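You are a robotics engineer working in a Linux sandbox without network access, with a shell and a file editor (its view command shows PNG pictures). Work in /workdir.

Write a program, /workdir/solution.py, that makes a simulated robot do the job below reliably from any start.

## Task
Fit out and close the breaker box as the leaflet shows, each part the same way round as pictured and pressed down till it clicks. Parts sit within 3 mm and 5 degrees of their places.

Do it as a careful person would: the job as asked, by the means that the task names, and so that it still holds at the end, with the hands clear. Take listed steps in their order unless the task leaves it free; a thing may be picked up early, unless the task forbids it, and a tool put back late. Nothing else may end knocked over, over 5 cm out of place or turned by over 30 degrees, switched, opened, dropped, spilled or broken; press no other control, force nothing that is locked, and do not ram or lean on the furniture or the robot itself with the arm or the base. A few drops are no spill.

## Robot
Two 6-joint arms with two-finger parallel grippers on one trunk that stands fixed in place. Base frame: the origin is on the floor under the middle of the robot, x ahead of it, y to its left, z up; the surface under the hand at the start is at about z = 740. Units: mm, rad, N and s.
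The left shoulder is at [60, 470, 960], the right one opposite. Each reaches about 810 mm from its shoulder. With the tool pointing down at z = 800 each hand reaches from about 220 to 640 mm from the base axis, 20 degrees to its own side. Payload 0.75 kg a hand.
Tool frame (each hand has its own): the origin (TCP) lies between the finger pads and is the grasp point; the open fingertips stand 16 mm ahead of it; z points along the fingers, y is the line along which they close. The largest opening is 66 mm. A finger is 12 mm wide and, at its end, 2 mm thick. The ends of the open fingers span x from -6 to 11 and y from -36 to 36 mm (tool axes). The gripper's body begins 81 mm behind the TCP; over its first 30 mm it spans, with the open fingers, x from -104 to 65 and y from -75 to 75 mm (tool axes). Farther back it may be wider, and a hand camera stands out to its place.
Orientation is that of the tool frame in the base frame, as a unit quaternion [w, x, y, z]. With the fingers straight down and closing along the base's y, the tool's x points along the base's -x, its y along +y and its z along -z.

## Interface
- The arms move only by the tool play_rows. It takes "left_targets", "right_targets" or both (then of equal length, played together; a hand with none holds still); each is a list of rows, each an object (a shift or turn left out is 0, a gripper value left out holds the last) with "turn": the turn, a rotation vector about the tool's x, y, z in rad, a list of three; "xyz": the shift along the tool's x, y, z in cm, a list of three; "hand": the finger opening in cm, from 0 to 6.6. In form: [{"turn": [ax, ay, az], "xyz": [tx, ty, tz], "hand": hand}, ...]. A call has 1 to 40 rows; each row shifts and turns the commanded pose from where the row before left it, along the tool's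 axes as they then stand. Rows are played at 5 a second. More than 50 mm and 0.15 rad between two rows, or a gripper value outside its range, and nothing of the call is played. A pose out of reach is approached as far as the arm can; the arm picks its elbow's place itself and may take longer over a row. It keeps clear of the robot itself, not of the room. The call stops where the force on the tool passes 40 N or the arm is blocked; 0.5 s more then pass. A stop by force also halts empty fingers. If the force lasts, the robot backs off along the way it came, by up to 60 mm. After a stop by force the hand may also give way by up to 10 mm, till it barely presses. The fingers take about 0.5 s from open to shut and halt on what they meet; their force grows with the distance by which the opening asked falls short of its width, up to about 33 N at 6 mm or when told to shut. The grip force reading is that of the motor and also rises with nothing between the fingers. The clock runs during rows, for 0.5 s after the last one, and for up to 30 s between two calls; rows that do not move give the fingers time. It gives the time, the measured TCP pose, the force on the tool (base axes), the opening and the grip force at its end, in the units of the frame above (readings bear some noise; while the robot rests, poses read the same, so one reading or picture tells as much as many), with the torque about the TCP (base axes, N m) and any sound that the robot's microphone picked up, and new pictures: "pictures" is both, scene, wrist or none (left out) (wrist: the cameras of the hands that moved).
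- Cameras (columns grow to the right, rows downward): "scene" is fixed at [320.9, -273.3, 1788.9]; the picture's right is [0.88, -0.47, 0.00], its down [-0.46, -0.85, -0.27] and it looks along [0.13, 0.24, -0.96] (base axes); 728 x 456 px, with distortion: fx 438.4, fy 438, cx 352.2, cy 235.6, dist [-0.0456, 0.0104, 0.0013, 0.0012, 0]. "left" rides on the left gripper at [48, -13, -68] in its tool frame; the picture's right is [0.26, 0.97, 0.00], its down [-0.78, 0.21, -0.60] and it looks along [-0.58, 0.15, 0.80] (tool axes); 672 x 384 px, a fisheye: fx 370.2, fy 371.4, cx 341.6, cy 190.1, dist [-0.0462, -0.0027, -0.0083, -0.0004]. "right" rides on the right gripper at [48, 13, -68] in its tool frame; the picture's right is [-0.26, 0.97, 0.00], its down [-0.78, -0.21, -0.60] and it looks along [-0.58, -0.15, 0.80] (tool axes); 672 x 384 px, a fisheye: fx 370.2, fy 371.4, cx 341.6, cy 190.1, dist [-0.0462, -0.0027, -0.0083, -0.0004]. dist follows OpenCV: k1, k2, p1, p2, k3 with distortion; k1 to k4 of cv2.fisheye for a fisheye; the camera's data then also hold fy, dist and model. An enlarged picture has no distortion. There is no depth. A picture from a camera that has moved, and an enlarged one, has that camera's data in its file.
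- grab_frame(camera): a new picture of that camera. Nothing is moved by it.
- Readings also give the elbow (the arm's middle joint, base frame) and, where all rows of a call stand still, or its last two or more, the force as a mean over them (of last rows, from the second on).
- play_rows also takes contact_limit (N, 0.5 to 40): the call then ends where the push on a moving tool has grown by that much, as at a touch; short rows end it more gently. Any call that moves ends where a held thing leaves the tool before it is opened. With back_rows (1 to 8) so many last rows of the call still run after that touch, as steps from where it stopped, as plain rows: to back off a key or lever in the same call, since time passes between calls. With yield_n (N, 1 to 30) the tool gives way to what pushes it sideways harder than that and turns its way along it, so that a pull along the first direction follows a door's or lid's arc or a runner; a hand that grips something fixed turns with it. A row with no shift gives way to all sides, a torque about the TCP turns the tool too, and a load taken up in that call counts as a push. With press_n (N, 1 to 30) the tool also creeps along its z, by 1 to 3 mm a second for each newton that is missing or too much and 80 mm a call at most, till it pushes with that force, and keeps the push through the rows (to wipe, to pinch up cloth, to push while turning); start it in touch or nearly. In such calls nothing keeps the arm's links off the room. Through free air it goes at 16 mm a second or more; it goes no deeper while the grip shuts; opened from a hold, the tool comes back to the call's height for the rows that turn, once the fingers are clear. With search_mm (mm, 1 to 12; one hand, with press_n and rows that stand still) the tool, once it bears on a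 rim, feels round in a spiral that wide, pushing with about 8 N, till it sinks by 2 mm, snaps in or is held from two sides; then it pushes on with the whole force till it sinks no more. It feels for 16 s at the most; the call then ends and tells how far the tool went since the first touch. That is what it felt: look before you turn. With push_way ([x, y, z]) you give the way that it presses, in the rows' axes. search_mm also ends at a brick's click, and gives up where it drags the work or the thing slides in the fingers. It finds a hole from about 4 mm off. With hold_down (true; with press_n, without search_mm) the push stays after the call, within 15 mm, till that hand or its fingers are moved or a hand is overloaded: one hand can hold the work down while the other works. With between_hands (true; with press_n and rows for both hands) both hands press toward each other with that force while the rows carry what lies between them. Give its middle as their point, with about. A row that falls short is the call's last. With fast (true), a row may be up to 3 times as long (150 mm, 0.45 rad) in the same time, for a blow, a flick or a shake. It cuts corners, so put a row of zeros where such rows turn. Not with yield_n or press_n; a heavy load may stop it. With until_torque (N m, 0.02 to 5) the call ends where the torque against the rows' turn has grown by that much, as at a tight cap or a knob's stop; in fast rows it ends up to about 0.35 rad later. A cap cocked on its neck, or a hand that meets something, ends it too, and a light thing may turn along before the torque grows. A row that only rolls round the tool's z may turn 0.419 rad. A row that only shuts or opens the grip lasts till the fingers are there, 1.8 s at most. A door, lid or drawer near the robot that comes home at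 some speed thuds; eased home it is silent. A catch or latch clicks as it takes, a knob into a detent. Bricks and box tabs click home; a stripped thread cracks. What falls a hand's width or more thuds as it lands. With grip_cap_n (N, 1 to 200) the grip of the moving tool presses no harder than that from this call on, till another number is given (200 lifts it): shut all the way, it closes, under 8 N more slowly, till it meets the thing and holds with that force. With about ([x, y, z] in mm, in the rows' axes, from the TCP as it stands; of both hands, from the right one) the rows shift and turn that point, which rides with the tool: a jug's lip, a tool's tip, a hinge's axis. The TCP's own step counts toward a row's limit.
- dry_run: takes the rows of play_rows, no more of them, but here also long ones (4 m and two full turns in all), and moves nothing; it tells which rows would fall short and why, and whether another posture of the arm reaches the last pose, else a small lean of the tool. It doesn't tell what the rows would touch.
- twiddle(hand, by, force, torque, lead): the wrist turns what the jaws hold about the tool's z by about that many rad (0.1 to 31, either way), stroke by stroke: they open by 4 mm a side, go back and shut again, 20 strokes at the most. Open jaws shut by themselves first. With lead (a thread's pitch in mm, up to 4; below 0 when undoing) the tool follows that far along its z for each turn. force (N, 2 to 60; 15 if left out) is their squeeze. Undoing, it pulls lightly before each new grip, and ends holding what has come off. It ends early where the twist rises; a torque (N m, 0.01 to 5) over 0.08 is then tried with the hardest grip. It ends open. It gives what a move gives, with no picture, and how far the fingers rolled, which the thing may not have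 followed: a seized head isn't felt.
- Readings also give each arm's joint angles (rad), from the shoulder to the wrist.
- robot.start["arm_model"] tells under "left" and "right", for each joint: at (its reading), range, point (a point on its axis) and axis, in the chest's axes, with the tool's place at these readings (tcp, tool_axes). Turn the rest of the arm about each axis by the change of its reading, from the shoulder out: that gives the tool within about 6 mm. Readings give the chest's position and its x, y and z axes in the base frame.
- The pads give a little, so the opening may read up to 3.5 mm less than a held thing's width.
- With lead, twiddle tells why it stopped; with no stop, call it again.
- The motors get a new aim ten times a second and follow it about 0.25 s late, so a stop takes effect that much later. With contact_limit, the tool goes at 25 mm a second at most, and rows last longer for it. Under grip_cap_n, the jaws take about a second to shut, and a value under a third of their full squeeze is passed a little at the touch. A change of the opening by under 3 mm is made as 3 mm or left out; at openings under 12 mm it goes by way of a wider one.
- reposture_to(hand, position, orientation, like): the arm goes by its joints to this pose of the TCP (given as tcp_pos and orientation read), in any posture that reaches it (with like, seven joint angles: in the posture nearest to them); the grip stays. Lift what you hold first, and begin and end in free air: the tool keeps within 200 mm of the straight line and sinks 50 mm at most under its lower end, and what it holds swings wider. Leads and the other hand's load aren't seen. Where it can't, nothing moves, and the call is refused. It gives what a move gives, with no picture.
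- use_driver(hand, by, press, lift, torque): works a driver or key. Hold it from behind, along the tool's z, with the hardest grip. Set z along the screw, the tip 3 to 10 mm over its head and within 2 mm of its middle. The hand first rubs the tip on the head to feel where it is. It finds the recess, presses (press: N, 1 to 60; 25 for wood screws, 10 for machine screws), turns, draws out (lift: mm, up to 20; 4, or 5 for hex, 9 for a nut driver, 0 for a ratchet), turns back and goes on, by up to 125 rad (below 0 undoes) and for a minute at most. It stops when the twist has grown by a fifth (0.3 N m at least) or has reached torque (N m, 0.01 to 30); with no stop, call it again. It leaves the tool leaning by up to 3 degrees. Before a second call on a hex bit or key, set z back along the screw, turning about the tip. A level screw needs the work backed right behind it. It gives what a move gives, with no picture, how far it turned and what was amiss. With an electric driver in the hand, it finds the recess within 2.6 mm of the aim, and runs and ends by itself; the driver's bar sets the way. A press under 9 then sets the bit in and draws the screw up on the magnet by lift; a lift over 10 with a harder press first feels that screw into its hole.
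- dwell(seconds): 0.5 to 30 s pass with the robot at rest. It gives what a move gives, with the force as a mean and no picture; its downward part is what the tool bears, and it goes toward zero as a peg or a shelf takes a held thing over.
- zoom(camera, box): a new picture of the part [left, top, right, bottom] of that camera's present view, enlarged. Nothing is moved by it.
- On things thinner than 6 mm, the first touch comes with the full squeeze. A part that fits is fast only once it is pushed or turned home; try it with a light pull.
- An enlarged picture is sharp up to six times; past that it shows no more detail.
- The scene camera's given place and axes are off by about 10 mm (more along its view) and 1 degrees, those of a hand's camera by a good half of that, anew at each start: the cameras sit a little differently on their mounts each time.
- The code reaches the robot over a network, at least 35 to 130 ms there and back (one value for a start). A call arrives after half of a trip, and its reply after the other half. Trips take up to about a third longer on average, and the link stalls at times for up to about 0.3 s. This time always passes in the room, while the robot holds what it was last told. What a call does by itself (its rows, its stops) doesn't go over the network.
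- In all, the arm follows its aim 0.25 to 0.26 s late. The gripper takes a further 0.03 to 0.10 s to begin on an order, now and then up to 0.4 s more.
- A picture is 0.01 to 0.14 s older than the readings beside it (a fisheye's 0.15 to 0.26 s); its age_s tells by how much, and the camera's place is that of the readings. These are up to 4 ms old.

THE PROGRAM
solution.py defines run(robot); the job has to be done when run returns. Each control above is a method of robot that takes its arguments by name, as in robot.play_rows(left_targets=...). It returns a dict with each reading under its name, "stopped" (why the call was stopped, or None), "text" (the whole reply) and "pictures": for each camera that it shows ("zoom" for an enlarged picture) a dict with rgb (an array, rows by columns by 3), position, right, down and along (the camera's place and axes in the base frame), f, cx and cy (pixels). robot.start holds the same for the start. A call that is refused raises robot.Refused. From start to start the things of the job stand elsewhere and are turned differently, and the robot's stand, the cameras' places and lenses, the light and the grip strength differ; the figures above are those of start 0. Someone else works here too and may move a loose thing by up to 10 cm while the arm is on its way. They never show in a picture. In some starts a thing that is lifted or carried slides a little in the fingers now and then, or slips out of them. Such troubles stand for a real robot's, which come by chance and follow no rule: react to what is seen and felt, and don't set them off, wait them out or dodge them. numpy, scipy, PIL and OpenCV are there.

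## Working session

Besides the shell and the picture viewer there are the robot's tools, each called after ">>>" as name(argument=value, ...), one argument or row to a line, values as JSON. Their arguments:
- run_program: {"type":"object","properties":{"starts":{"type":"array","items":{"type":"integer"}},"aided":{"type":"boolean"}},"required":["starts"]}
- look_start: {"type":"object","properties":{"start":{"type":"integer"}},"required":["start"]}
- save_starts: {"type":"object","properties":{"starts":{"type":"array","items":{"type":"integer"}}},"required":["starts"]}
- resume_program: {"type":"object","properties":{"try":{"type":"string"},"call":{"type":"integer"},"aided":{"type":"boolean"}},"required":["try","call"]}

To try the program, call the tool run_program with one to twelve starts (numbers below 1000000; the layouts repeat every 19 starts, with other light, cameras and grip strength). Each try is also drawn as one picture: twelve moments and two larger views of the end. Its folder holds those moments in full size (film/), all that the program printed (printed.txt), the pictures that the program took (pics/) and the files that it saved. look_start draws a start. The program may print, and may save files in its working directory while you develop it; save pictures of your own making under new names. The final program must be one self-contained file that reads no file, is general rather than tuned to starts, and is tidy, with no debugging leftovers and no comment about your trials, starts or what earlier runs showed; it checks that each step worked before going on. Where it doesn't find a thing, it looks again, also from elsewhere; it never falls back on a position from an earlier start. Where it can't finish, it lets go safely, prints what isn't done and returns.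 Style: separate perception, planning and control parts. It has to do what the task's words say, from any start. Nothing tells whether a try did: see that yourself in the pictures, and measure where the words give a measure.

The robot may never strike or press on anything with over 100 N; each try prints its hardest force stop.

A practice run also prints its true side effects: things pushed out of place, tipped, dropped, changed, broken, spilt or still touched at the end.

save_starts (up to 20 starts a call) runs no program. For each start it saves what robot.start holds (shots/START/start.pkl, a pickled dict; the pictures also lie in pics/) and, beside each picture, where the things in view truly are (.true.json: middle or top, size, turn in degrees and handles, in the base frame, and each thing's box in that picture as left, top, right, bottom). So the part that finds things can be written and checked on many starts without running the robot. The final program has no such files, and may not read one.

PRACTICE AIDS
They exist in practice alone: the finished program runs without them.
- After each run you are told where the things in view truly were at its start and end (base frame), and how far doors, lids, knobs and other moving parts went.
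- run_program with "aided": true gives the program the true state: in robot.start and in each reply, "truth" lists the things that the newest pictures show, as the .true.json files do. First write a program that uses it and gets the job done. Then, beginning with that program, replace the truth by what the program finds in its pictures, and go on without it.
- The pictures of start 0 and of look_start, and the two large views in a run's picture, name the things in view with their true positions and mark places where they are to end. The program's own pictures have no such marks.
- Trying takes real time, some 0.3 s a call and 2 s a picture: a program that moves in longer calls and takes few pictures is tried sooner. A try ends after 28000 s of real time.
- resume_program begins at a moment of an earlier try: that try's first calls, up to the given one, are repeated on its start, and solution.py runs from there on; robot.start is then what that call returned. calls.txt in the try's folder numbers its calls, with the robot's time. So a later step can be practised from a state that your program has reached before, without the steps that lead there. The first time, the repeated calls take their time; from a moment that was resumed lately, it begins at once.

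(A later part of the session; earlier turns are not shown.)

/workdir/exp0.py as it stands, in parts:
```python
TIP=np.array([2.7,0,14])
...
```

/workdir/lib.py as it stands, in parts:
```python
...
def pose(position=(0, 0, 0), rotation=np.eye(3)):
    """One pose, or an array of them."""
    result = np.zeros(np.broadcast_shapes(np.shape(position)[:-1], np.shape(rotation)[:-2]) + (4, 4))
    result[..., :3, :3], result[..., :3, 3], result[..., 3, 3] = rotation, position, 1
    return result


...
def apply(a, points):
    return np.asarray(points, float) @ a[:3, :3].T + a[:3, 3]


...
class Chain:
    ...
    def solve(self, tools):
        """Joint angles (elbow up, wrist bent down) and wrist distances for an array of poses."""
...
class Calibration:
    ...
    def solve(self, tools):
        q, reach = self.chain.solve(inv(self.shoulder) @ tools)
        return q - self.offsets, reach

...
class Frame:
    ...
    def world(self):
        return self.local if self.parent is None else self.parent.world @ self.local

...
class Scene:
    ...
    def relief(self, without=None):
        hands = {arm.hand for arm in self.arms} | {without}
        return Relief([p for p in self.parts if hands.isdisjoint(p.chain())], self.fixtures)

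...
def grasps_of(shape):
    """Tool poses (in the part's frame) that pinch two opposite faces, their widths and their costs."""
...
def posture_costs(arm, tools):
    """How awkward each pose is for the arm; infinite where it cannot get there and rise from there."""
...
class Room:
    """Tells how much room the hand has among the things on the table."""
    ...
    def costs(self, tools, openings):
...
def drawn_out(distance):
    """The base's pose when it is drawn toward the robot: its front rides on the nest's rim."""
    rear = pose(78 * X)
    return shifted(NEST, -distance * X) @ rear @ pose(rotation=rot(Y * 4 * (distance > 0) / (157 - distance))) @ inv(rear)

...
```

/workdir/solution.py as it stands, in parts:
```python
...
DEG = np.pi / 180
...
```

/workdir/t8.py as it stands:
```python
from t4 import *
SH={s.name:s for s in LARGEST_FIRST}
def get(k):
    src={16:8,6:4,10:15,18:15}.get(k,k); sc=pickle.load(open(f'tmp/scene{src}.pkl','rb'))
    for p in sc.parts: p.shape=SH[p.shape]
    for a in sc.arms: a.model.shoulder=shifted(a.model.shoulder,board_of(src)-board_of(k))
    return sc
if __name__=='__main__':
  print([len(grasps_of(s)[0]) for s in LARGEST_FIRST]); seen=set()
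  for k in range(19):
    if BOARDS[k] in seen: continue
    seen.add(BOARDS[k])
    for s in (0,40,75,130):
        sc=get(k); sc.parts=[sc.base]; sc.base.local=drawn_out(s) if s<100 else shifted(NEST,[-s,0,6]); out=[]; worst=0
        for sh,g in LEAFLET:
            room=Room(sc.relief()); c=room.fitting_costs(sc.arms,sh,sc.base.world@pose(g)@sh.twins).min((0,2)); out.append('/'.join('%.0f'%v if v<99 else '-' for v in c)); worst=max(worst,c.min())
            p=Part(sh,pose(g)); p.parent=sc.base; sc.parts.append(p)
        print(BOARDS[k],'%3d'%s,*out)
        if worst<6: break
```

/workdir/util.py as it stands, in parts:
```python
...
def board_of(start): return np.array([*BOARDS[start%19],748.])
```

```bash
cd /workdir && cat > tmp/t6.py <<'E'
import sys; sys.path.insert(0,'/workdir')
from t8 import *
sc=get(13); sc.parts=[sc.base]; sc.base.local=drawn_out(40); room=Room(sc.relief()); G,W,C=grasps_of(EARTH_BAR); P=sc.base.world@pose([58,-48,3]); a=sc.arms[0]; print(a.model.shoulder[:3,3]+board_of(13))
for g,w,c in zip(G,W,C):
    tip=apply(g,TIP)
    if w==52 and tip[2]>17 and g[0,2]>0.5 and g[2,2]<0:
        T=P@g; print(tip,'tilt %.0f'%(np.arccos(-g[2,2])/DEG),'cam z %.1f'%g[2,0],'c %.1f'%c,*a.model.solve(T),posture_costs(a,T[None]),room.costs(T[None],w+6))
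E
python3 tmp/t6.py
```

```text
[ 60.  470.  959.8]
[ 0.   0.  17.5] tilt 80 cam z -1.0 c 0.3 [ 0.99  1.23  1.02 -1.78  0.99  2.25] 555.4120494920431 [inf] [inf]
[ 0.   0.  17.5] tilt 80 cam z 1.0 c 0.3 [ 0.99  1.24  1.01 -1.79  0.99 -0.89] 556.2098644153106 [inf] [inf]
[ 0.   0.  17.5] tilt 70 cam z -0.9 c 0.3 [ 0.97  1.16  1.03 -1.57  0.87  2.07] 553.4885995462901 [inf] [inf]
[ 0.   0.  17.5] tilt 70 cam z 0.9 c 0.3 [ 0.97  1.17  1.03 -1.58  0.87 -1.06] 553.3758095818735 [inf] [inf]
[ 0.   0.  17.5] tilt 60 cam z -0.9 c 0.4 [ 0.94  1.11  1.   -1.29  0.8   1.81] 557.8606202149768 [inf] [0.4]
[ 0.   0.  17.5] tilt 60 cam z 0.9 c 0.4 [ 0.95  1.12  1.01 -1.3   0.8  -1.31] 556.8444216632055 [inf] [inf]
[ 0.   0.  17.5] tilt 50 cam z -0.8 c 0.4 [ 0.91  1.1   0.9  -0.96  0.8   1.49] 568.2529687996135 [inf] [0.]
[ 0.   0.  17.5] tilt 50 cam z 0.8 c 0.4 [ 0.92  1.1   0.92 -0.97  0.8  -1.62] 566.3966585688715 [inf] [0.4]
[ 0.   0.  17.5] tilt 40 cam z -0.6 c 0.4 [ 0.88  1.14  0.73 -0.64  0.91  1.19] 584.0401835902292 [inf] [0.]
[ 0.   0.  17.5] tilt 40 cam z 0.6 c 0.4 [ 0.88  1.13  0.77 -0.65  0.89 -1.93] 581.4526394904582 [inf] [0.]
```

```bash
cd /workdir && ls && wc -l src/*.py
```

```text
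armfit.py
armfit0.py
armfit1.py
ba.py
ba2.py
base0.py
dev.py
ed.py
exp0.py
fake.py
fitfric.py
lib.py
mk.sh
mkexp.sh
mont.py
old
pics
runs
shots
solution.py
src
start0
t1.py
t2.py
t3.py
t4.py
t7.py
t8.py
tmp
util.py
  101 src/a_geometry.py
  277 src/b_models.py
  128 src/c_kinematics.py
  342 src/d_vision.py
  254 src/e_search.py
  124 src/f_scene.py
  212 src/g_plan.py
  156 src/h_arm.py
 1594 total
```

```bash
cd /workdir && cat src/a_*.py src/b_*.py src/c_*.py
```

```text
"""Fits out and closes the breaker box.

Sections: geometry, models, kinematics, perception, planning, control, the job.
Lengths are in mm.  Unless said otherwise, poses are 4x4 matrices in the board's frame:
origin in the middle of its top, x away from the robot, y to the left, z up.
"""
import functools
import itertools
from typing import NamedTuple

import cv2
import numpy as np
from scipy.linalg import block_diag
from scipy.ndimage import maximum_filter1d
from scipy.spatial import ConvexHull
from scipy.spatial.transform import Rotation

# ======================================================================================
# Geometry
# ======================================================================================

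DEG = np.pi / 180
X, Y, Z = np.eye(3)


def unit(v):
    v = np.asarray(v, float)
    return v / (np.linalg.norm(v, axis=-1, keepdims=True) + 1e-12)


def skew(v):
    return np.array([[0, -v[2], v[1]], [v[2], 0, -v[0]], [-v[1], v[0], 0]], float)


def rot(vector):
    """Rotation matrix of a rotation vector."""
    return cv2.Rodrigues(np.asarray(vector, float))[0]


def rotvec(matrix):
    return Rotation.from_matrix(matrix[:3, :3]).as_rotvec()


def pose(position=(0, 0, 0), rotation=np.eye(3)):
    """One pose, or an array of them."""
    result = np.zeros(np.broadcast_shapes(np.shape(position)[:-1], np.shape(rotation)[:-2]) + (4, 4))
    result[..., :3, :3], result[..., :3, 3], result[..., 3, 3] = rotation, position, 1
    return result


def inv(a):
    return pose(-a[:3, :3].T @ a[:3, 3], a[:3, :3].T)


def apply(a, points):
    return np.asarray(points, float) @ a[:3, :3].T + a[:3, 3]


def apply_all(poses, points):
    """The points as each of the poses carries them: x, y and z, each indexed by pose and point."""
    rows = np.float32(poses[:, :3]).transpose(1, 0, 2).reshape(-1, 4)
    return (rows @ np.float32(np.c_[points, np.ones(len(points))].T)).reshape(3, len(poses), len(points))


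def shifted(a, offset):
    return pose(a[..., :3, 3] + offset, a[..., :3, :3])


def nudged(a, step):
    """The pose moved by (shift, rotation vector), both in its own axes."""
    return a @ pose(step[:3], rot(step[3:]))


def difference(a, b):
    """The step for which nudged(a, step) is b."""
    d = inv(a) @ b
    return np.concatenate([d[:3, 3], rotvec(d)])


def apart(a, b):
    """Distance and angle between two poses."""
    d = difference(a, b)
    return np.linalg.norm(d[:3]), np.linalg.norm(d[3:])


def between(a, b, share):
    return nudged(a, difference(a, b) * share)


def adjoint(a):
    """Carries a small step given in the frame a into the frame in which a is given."""
    result = np.zeros((6, 6))
    result[:3, :3] = result[3:, 3:] = a[:3, :3]
    result[:3, 3:] = skew(a[:3, 3]) @ a[:3, :3]
    return result


def spread(shift, turn):
    """Covariance of a step from its standard deviations (mm, degrees; one or three each)."""
    return np.diag(np.concatenate([np.ones(3) * shift, np.ones(3) * turn * DEG]) ** 2)


# ======================================================================================
# Models
# ======================================================================================

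MAT, WOOD, PINE, WHITE, DARK, BLUE, GREEN, ORANGE, AMBER, RED, YELLOW, BRASS, GREY, SHADE, OTHER = range(15)


class Solid:
    """A convex piece of one material."""

    def __init__(self, vertices, material, traced=True):
        self.vertices = np.array(vertices, float)
        self.material = material
        hull = ConvexHull(self.vertices)
        self.planes, face = np.unique(hull.equations.round(5), axis=0, return_inverse=True)
        face = face.ravel()
        edges = [sorted(set(hull.simplices[i]) & set(hull.simplices[j])) + [face[i], face[j]]
                 for i, others in enumerate(hull.neighbors) for j in others
                 if traced and face[i] < face[j]]
        self.edges = np.array([e for e in edges if np.linalg.norm(
            self.vertices[e[0]] - self.vertices[e[1]]) > 3], int).reshape(-1, 4)


def extents(x, y, z):
    """Lowest and highest corner of a block; a range is (from, to) or a half width."""
    return np.sort(np.array([(-r, r) if np.isscalar(r) else r for r in (x, y, z)], float), axis=1).T


def box(x, y, z, material, corner=0.0, traced=True):
    """A block, whose upright edges may be rounded."""
    low, high = extents(x, y, z)
    cuts = [corner * np.array([1 - np.cos(a), 1 - np.sin(a), 0]) for a in np.linspace(0, np.pi / 2, 4 if corner else 1)]
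    return Solid([(low + high) / 2 + np.array(s) * ((high - low) / 2 - cut)
                  for s in itertools.product((-1, 1), repeat=3) for cut in cuts], material, traced)


def frame_of(x, y, inner, outer, z, material):
    """Four walls round (x, y), given the half sizes of the hole and of the outside."""
    return [wall for s in (-1, 1) for wall in (
        box((x + s * inner[0], x + s * outer[0]), (y - outer[1], y + outer[1]), z, material),
        box((x - inner[0], x + inner[0]), (y + s * inner[1], y + s * outer[1]), z, material))]


STANDS = [(-65, 180 + 50 * i, 10) for i in range(5)] + [(75, 215, 19), (75, 345, 19)]  # x, y, half gap


def board_solids():
    solids = [box(159, 409, (-1, 0), MAT, corner=6), box(160, 410, (-8, -1), PINE, corner=6),
              box((-198, 195), (-560, 440), (-30, -8), WOOD, traced=False)]
    solids += frame_of(55, 0, (79, 121), (91, 133), (0, 4), PINE)
    for s in (-1, 1):
        solids += [box((x - 30, x + 30), (y + s * gap, y + s * (gap + 4)), (0, 8), PINE)
                   for x, y, gap in STANDS]
        solids.append(box((-111 + s * 1.5, -111 + s * 5.5), 50, (0, 8), PINE))
    return solids


def base_solids():
    solids = [box(78, 120, (0, 3), WHITE, corner=5), box((75, 78), 116, (3, 24), WHITE),
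              box((-78, -75), 116, (3, 6), WHITE), box((-78, -75), 46.5, (6, 24), WHITE),
              box(20.8, (99.5, 107.1), (3, 37.8), YELLOW),
              box(13.5, (-108, 99.3), (3, 4), WHITE)]
    for s in (-1, 1):
        solids += [box(74, (s * 117, s * 120), (3, 24), WHITE),
                   box((-78, -75), (s * 73.5, s * 116), (6, 24), WHITE),
                   box((s * 12.5, s * 17.5), (-108, 99.3), (10, 11), WHITE),
                   box((s * 12.5, s * 13.5), (-108, 99.3), (4, 10), WHITE)]
        solids += [Solid([(t * 70 + a * w, s * 112 + b * w, z) for a in (-1, 1) for b in (-1, 1)
                          for w, z in ((4.5, 3), (4.5, 28), (1.5, 34))], WHITE) for t in (-1, 1)]
        solids += frame_of(58, s * 48, (6.5, 26.5), (9.5, 29.5), (3, 11), BLUE if s > 0 else GREEN)
    return solids


def module_solids(width, colour):
    w = width / 2 - 0.1
    return [box(41, w, (6, 38), WHITE), box(22.5, w, (38, 64), WHITE),
            box((-41, -18), w, (0, 6), WHITE), box((18, 41), w, (0, 6), WHITE),
            box((-18.5, -1), w - 2, (64, 64.1), DARK), box((-16.3, -7.7), w - 2.8, (64, 70.5), colour)]


def bar_solids(colour):
    return [box(5.85, 25.85, (0, 21.8), colour), box(4, 24, (21.8, 30), BRASS)]


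def entry_solids():
    boss = [(x, 6.6 * np.cos(a), 9 + 6.6 * np.sin(a)) for x in (-6.9, 6.9) for a in np.arange(12) * 30 * DEG]
    return ([box((s * 2.2, s * 6.8), 16.8, (0.2, 17.8), DARK) for s in (-1, 1)]
            + [box(2.2, 13, (0.2, 17.8), DARK), Solid(boss, GREY)])


def busbar_solids():
    return ([box((-4.4, 6.4), 52.9, (8, 14.9), ORANGE), box((-6.35, 2.35), 8.85, (14.9, 28.8), ORANGE)]
            + [box((0, 2), (y - 3, y + 3), (0, 8), ORANGE) for y in range(-45, 46, 18)])


def cover_solids():
    solids = frame_of(0, 0, (23, 99.5), (72, 114), (42, 45), WHITE)
    for s in (-1, 1):
        solids += [box((s * 72, s * 78), 115, (42, 45), WHITE), box(73, (s * 114, s * 120), (42, 45), WHITE),
                   box((s * 75, s * 78), 115, (0, 42), WHITE), box(73, (s * 117, s * 120), (0, 42), WHITE),
                   box((s * 57.2, s * 65.8), 34.8, (45, 59.8), WHITE)]
        solids += [box((t * 68, t * 78), (s * 110, s * 120), (0, 45), WHITE, corner=4.9) for t in (-1, 1)]
    return solids + [box((-40, -26), 99, (45, 45.1), YELLOW)]


def plate_solids():
    return [box(24.8, 8.6, (4, 11.8), WHITE), box(22.5, 8, (0, 4), WHITE)]


def finger_solids(side):
    """A finger, lofted through sections (z, x from and to, y from and to); it shuts at y = 0."""
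    sections = ((16.5, -2.3, 7.7, 0.3, 2), (-15, -13.4, 13.9, 3.3, 16.3),
                (-48, -25, 21, 6.5, 31), (-81, -25, 21, 6.5, 31))
    rings = [[(x, side * y, s[0]) for x in s[1:3] for y in s[3:]] for s in sections]
    return [Solid(np.vstack(rings[:2]), DARK), Solid(np.vstack(rings[1:]), DARK, traced=False)]


def prism(outline, y, material=OTHER):
    """An outline in x and z, drawn out between two values of y."""
    return Solid([(x, end, z) for x, z in outline for end in y], material, traced=False)


def gripper_solids():
    """Rail, the two cameras, housing and wrist."""
    return [box(22, 75, (-104, -77), OTHER, traced=False),
            prism([(-100, -98), (-111, -120), (-70, -139), (-20, -133), (-20, -112), (-63, -114)], (-22, 22)),
            prism([(20, -84), (54, -67), (65, -80), (52, -93), (20, -93)], (-25, 25)),
            box((-39, 22), 25, (-133, -88), OTHER, traced=False), box(36, 36, (-235, -133), OTHER, traced=False)]


def scatter_points(solid, density):
    """Points spread evenly over a solid, their normals, and the area that each stands for."""
    hull = ConvexHull(solid.vertices)
    a, b, c = solid.vertices[hull.simplices].transpose(1, 0, 2)
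    areas = np.linalg.norm(np.cross(b - a, c - a), axis=1) / 2
    count = int(areas.sum() * density) + 1
    at = (np.arange(count) + 0.5) * areas.sum() / count
    face = np.searchsorted(np.cumsum(areas), at)
    u = np.sqrt((np.cumsum(areas)[face] - at) / areas[face])[:, None]
    v = (np.arange(count) * 0.618034 + 0.5)[:, None] % 1
    return (a[face] + u * ((1 - v) * (b - a)[face] + v * (c - a)[face]), hull.equations[face, :3],
            np.full(count, areas.sum() / count))


def pierced(solid, origins, directions):
    """For each origin and direction: whether that ray meets the solid."""
    slope = directions @ solid.planes[:, :3].T + 1e-9
    t = -(origins @ solid.planes[:, :3].T + solid.planes[:, 3])[:, None] / slope
    return np.where(slope < 0, t, 0).max(-1) < np.where(slope < 0, 1e9, t).min(-1)


def sphere(count):
    z, angle = np.linspace(-1, 1, 2 * count + 1)[1::2], np.arange(count) * 2.399963
    return np.c_[np.sqrt(1 - z * z) * np.cos(angle), np.sqrt(1 - z * z) * np.sin(angle), z]


SIGHT_LINES = sphere(150)
RESTS = np.array([rot(v * 90 * DEG) for v in (0 * X, X, -X, Y, -Y, 2 * X)]).round()
UPRIGHT, ON_SIDE, ON_FACE, UPSIDE_DOWN = [0], [1, 2], [3, 4], [5]
YAWS = np.array([rot(Z * a * DEG) for a in range(0, 360, 30)])


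class Shape:
    """A kind of part.

    mark is the material by which it is told.  A grip is the axis along which the fingers shut and
    the block that they pinch.  parks are the rests in which it may be put down, twins the half
    turns that leave it as it is.
    """

    def __init__(self, name, solids, mark, grips, parks, twins=(), rests=range(6)):
        self.name, self.solids, self.grips = name, solids, grips
        self.material, self.mark = solids[0].material, mark
        vertices = np.vstack([s.vertices for s in solids])
        self.corners = vertices[ConvexHull(vertices).vertices]
        self.low, self.high = vertices.min(0), vertices.max(0)
        self.middle, self.radius = (self.low + self.high) / 2, np.linalg.norm(self.high - self.low) / 2
        self.twins = np.array([pose(self.middle, rot(axis * np.pi)) @ pose(-self.middle) for axis in (0 * Z, *twins)])
        self.turns, self.parks = (self.distinct((YAWS @ RESTS[list(r), None]).reshape(-1, 3, 3)) for r in (rests, parks))

        self.ups = RESTS[UPRIGHT + parks, 2] @ self.twins[:, :3, :3]
        self.sample_faces()
        self.sample_edges()
        self.skin = np.vstack([self.corners, self.edge_points])

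    def oddness(self, poses):
        """How far each pose is from the rests in which such a part mostly lies (0 to 1)."""
        return 1 - (poses[:, 2, :3] @ self.ups.reshape(-1, 3).T).max(1).clip(0, 1)

    def hidden(self, points, directions):
        return np.any([pierced(s, points, directions) for s in self.solids], axis=0).T

    def sample_faces(self):
        """Points on the surface, and for each line of sight the share that each has in what shows."""
        areas = np.array([ConvexHull(s.vertices).area for s in self.solids])
        materials = np.array([s.material for s in self.solids])
        self.areas = np.bincount(materials, areas)
        stress = np.where(materials == self.material, 1, max(1, 0.16 * areas.sum() / self.areas[self.mark]))
        density = (200 + 4 * self.radius) / (areas @ stress)
        patches = [scatter_points(s, k * density) for s, k in zip(self.solids, stress)]
        source = np.repeat(np.arange(len(areas)), [len(p[0]) for p in patches])
        points, normals, weights = map(np.concatenate, zip(*patches))
        seen = ~self.hidden(points + 0.05 * normals, SIGHT_LINES) | (abs(SIGHT_LINES @ normals.T) < 0.05)
        outside = seen.mean(0) > 0.1
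        self.points, self.normals, self.materials = points[outside], normals[outside], materials[source[outside]]
        self.exposure = np.float32(seen * weights * stress[source])[:, outside]
        self.exposure /= (self.exposure * np.maximum(SIGHT_LINES @ self.normals.T, 0)).sum(1).mean()

    def sample_edges(self):
        """Points on the edges, and for each line of sight the share that each has in the outline."""
        rows, spacing = [], 2 + self.radius / 8
        for solid in (s for s in self.solids if s.material != GREY):
            low, high = solid.vertices.min(0), solid.vertices.max(0)
            for axis, a, b in itertools.product(range(3), (-1, 1), (-1, 1)):
                out, along, count = np.roll([0, a, b], axis), np.eye(3)[axis], round((high - low)[axis] / spacing)
                rows += [((low + high + (out + t * along) * (high - low)) / 2, along, out)
                         for t in np.linspace(-1, 1, 2 * count + 1)[1::2]]
        points, along, out = np.array(rows).transpose(1, 0, 2)
        front, back = (~self.hidden(points + 0.05 * out, way * SIGHT_LINES) for way in (1, -1))
        sharp = (front & back).mean(0) > 0.08
        self.edge_points, self.edge_axes = points[sharp], along[sharp].argmax(1)
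        self.edge_exposure = np.float32(front * (0.3 + 0.7 * back))[:, sharp]
        self.edge_exposure /= self.edge_exposure.sum(1, keepdims=True)

    def distinct(self, turns):
        kept = []
        for turn in turns:
            if not any(abs(k @ self.twins[:, :3, :3] - turn).max((1, 2)).min() < 0.01 for k in kept):
                kept.append(turn)
        return np.array(kept)

    def nearest(self, placed, like):
        """Of the poses in which the part looks as placed, the one most like the given."""
        return min(placed @ self.twins, key=lambda p: apart(p, like)[1])


def grip(axis, x, y, z):
    return axis, extents(x, y, z)


def module(name, width, colour):
    w = width / 2 - 0.1
    grips = [grip(axis, 22.5, w, (38, 64)) for axis in (0, 1)] + [grip(1, 30, w, (6, 38))]
    return Shape(name, module_solids(width, colour), colour,
                 grips + [grip(2, x, w, (0, 38)) for x in ((-41, -25), (25, 41))], UPRIGHT + ON_SIDE)


def bar(name, colour):
    grips = [grip(0, 6, 14, (4, 22)), grip(1, 6, 26, (4, 22)), grip(2, 4, 14, (0, 30))]
    return Shape(name, bar_solids(colour), colour, grips, UPRIGHT + ON_FACE, [Z])


BASE = Shape('base', base_solids(), YELLOW, [grip(0, (-78, -75), 40, (8, 24))], UPRIGHT, rests=UPRIGHT)
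COVER = Shape('cover', cover_solids(), YELLOW,
              [grip(0, x, 20, (45, 60)) for x in ((-66, -57), (57, 66))], UPRIGHT, rests=UPRIGHT)
MAIN_SWITCH, SAFETY_SWITCH = module('main switch', 36, RED), module('safety switch', 36, BLUE)
ORANGE_BREAKER, GREEN_BREAKER, BLACK_BREAKER = (
    module(name + ' breaker', 18, colour) for name, colour in (('orange', AMBER), ('green', GREEN), ('black', DARK)))
NEUTRAL_BAR, EARTH_BAR = bar('neutral bar', BLUE), bar('earth bar', GREEN)
BUSBAR = Shape('busbar', busbar_solids(), ORANGE,
               [grip(axis, (-6.5, 2.5), 9, (15, 29)) for axis in (0, 1)] + [grip(0, (-4.5, 6.5), 14, (8, 15))], ON_FACE)
PLATE = Shape('blanking plate', plate_solids(), WHITE,
              [grip(0, 25, 8.8, (4, 12)), grip(1, 14, 8.8, (4, 12)), grip(2, 14, 8, (0, 12))],
              UPRIGHT + ON_SIDE + UPSIDE_DOWN, [Z])
ENTRY = Shape('cable entry', entry_solids(), DARK,
              [grip(0, 7, 10, (0, 18)), grip(1, 7, 17, (0, 18)), grip(2, 7, 10, (0, 18))], UPRIGHT + ON_FACE, [X, Y, Z])

# The leaflet: each part, in the order of fitting, with its place in the base.
LEAFLET = ([(ENTRY, (-76.5, y, 6)) for y in (60, -60)]
           + [(NEUTRAL_BAR, (58, 48, 3)), (EARTH_BAR, (58, -48, 3)), (MAIN_SWITCH, (0, 81, 5)), (SAFETY_SWITCH, (0, 45, 5))]
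           + [(shape, (0, 18 - 18 * i, 5))
              for i, shape in enumerate([ORANGE_BREAKER] + 2 * [BLACK_BREAKER] + 2 * [GREEN_BREAKER])]
           + [(BUSBAR, (-35, -9, 35)), (COVER, (0, 0, 24)), (PLATE, (0, -72, 65)), (PLATE, (0, -90, 65))])
LARGEST_FIRST = [BASE, COVER, MAIN_SWITCH, SAFETY_SWITCH, ORANGE_BREAKER, GREEN_BREAKER, BLACK_BREAKER,
                 BUSBAR, NEUTRAL_BAR, EARTH_BAR, ENTRY, PLATE]
NEST = pose([55, 0, 0])

# ======================================================================================
# Kinematics
# ======================================================================================

class Chain:
    """An arm as built: waist, shoulder, elbow and a spherical wrist, with the shoulder as origin."""

    USED = [0, 1, 3, 4, 5, 6]

    def __init__(self, model):
        at, points, axes, self.limits = (np.array(model[key])[self.USED]
                                         for key in ('at', 'point', 'axis', 'range'))
        self.shoulder = points[1]
        upper, fore = points[2] - points[1], points[4] - points[2]
        self.upper, self.fore = np.linalg.norm(upper), np.linalg.norm(fore)
        self.hand = np.linalg.norm(model['tcp'] - points[4])
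        self.sign = np.sign(axes[0][2])
        ahead = np.array([np.cos(at[0]), self.sign * np.sin(at[0]), 0])
        self.crank = np.arctan2(upper @ ahead, upper[2]) - at[1]

    def frames(self, q):
        """Tool pose, and a point on and the direction of each joint's axis."""
        waist = rot(Z * self.sign * q[0])
        side = waist[:, 1]
        elbow = self.upper * (waist @ rot(Y * (q[1] + self.crank)))[:, 2]
        fore = waist @ rot(Y * (q[1] + q[2])) @ rot(Z * self.sign * q[3])
        wrist = elbow + self.fore * fore[:, 2]
        tool = fore @ rot(Y * q[4]) @ rot(Z * self.sign * q[5])
        points = np.array([0 * elbow, 0 * elbow, elbow, wrist, wrist, wrist])
        axes = np.array([self.sign * Z, side, side, self.sign * fore[:, 2], fore[:, 1],
                         self.sign * tool[:, 2]])
        return pose(wrist + self.hand * tool[:, 2], tool), points, axes

    def solve(self, tools):
        """Joint angles (elbow up, wrist bent down) and wrist distances for an array of poses."""
        turn = tools[..., :3, :3]
        wrist = tools[..., :3, 3] - self.hand * turn[..., 2]
        reach = np.linalg.norm(wrist, axis=-1)
        bearing = np.arctan2(wrist[..., 1], wrist[..., 0])
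        bend = np.arccos(np.clip((reach ** 2 - self.upper ** 2 - self.fore ** 2)
                                 / (2 * self.upper * self.fore), -1, 1))
        lean = (np.arccos(wrist[..., 2] / reach)
                - np.arctan2(self.fore * np.sin(bend), self.upper + self.fore * np.cos(bend)))
        c, s, cp, sp = np.cos(bearing), np.sin(bearing), np.cos(lean + bend), np.sin(lean + bend)
        fore = np.stack([np.stack([c * cp, s * cp, -sp], -1), np.stack([-s, c, 0 * c], -1),
                         np.stack([c * sp, s * sp, cp], -1)], -2)
        rest = fore @ turn
        q = np.stack([self.sign * bearing, lean - self.crank, bend + self.crank,
                      self.sign * np.arctan2(rest[..., 1, 2], rest[..., 0, 2]),
                      np.arccos(np.clip(rest[..., 2, 2], -1, 1)),
                      self.sign * np.arctan2(rest[..., 2, 1], -rest[..., 2, 0])], -1)
        return q, reach


class Calibration:
    """An arm as it truly is: its shoulder's pose, its joints' offsets and its camera's mount.

    All three are fitted to the camera poses that the pictures have given so far.
    """

    JOINT_NOISE = np.array([0.6, 0.6, 0.6, 1.5, 1.5, 1.5]) / 1000
    PRIOR = block_diag(spread((25, 25, 15), (0.25, 0.25, 1.0)),
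                       np.diag([0.005, 0.012, 0.012, 0.05, 0.04, 0.06]) ** 2, spread(5, 0.5))

    def __init__(self, chain, shoulder, mount):
        self.chain, self.nominal = chain, (shoulder, mount)
        self.shoulder, self.offsets, self.mount = shoulder, np.zeros(6), mount
        self.covariance = self.PRIOR
        self.sightings, self.mounts = [], []

    def frames(self, q):
        tool, points, axes = self.chain.frames(q + self.offsets)
        return self.shoulder @ tool, apply(self.shoulder, points), axes @ self.shoulder[:3, :3].T

    def forward(self, q):
        return self.frames(q)[0]

    def solve(self, tools):
        q, reach = self.chain.solve(inv(self.shoulder) @ tools)
        return q - self.offsets, reach

    def linearised(self, q):
        """The camera's pose, its slope in the fitted values, and the scatter that they leave."""
        tool, points, axes = self.frames(q)
        camera = tool @ self.mount
        turn = camera[:3, :3]
        joints = np.c_[np.cross(axes, camera[:3, 3] - points) @ turn, axes @ turn].T
        slope = np.c_[adjoint(inv(camera) @ self.shoulder), joints, np.eye(6)]
        return camera, slope, joints * self.JOINT_NOISE ** 2 @ joints.T + spread(0.3, 0.1)

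    def doubt(self, q):
        """Covariance of the tool's pose, as far as it shows in the hand's pictures."""
        _, slope, noise = self.linearised(q)
        carry = adjoint(self.mount)
        return carry @ (slope @ self.covariance @ slope.T + noise) @ carry.T

    def add_sighting(self, q, tool, information):
        carry = adjoint(inv(self.mount))
        doubt = carry @ np.linalg.inv(information + np.linalg.inv(spread(50, 20))) @ carry.T
        self.sightings.append((q, tool @ self.mount, np.linalg.inv(4 * doubt + self.linearised(q)[2])))
        del self.sightings[8:-32]
        self.fit()

    def add_mount(self, mount, information):
        doubt = np.linalg.inv(information + np.linalg.inv(spread(50, 20)))
        self.mounts.append((mount, np.linalg.inv(9 * doubt + spread(0.3, 0.1))))
        self.fit()

    def fit(self):
        stiffness = np.linalg.inv(self.PRIOR)
        for _ in range(4 if len(self.sightings) < 10 else 1):
            pull = np.r_[difference(self.shoulder, self.nominal[0]), -self.offsets,
                         difference(self.mount, self.nominal[1])]
            terms = [(np.eye(18)[12:], difference(self.mount, m), w) for m, w in self.mounts]
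            for q, seen, weight in self.sightings:
                camera, slope, _ = self.linearised(q)
                terms.append((slope, difference(camera, seen), weight))
            step, trust = np.zeros(18), np.ones(len(terms))
            for _ in range(3):
                self.covariance = np.linalg.inv(
                    stiffness + sum(t * s.T @ w @ s for t, (s, _, w) in zip(trust, terms)))
                step = self.covariance @ (stiffness @ pull
                                          + sum(t * s.T @ w @ r for t, (s, r, w) in zip(trust, terms)))
                trust = [1 / (1 + (r - s @ step) @ w @ (r - s @ step) / 15) for s, r, w in terms]
            self.shoulder, self.mount = nudged(self.shoulder, step[:6]), nudged(self.mount, step[12:])
            self.offsets = self.offsets + step[6:12]
```

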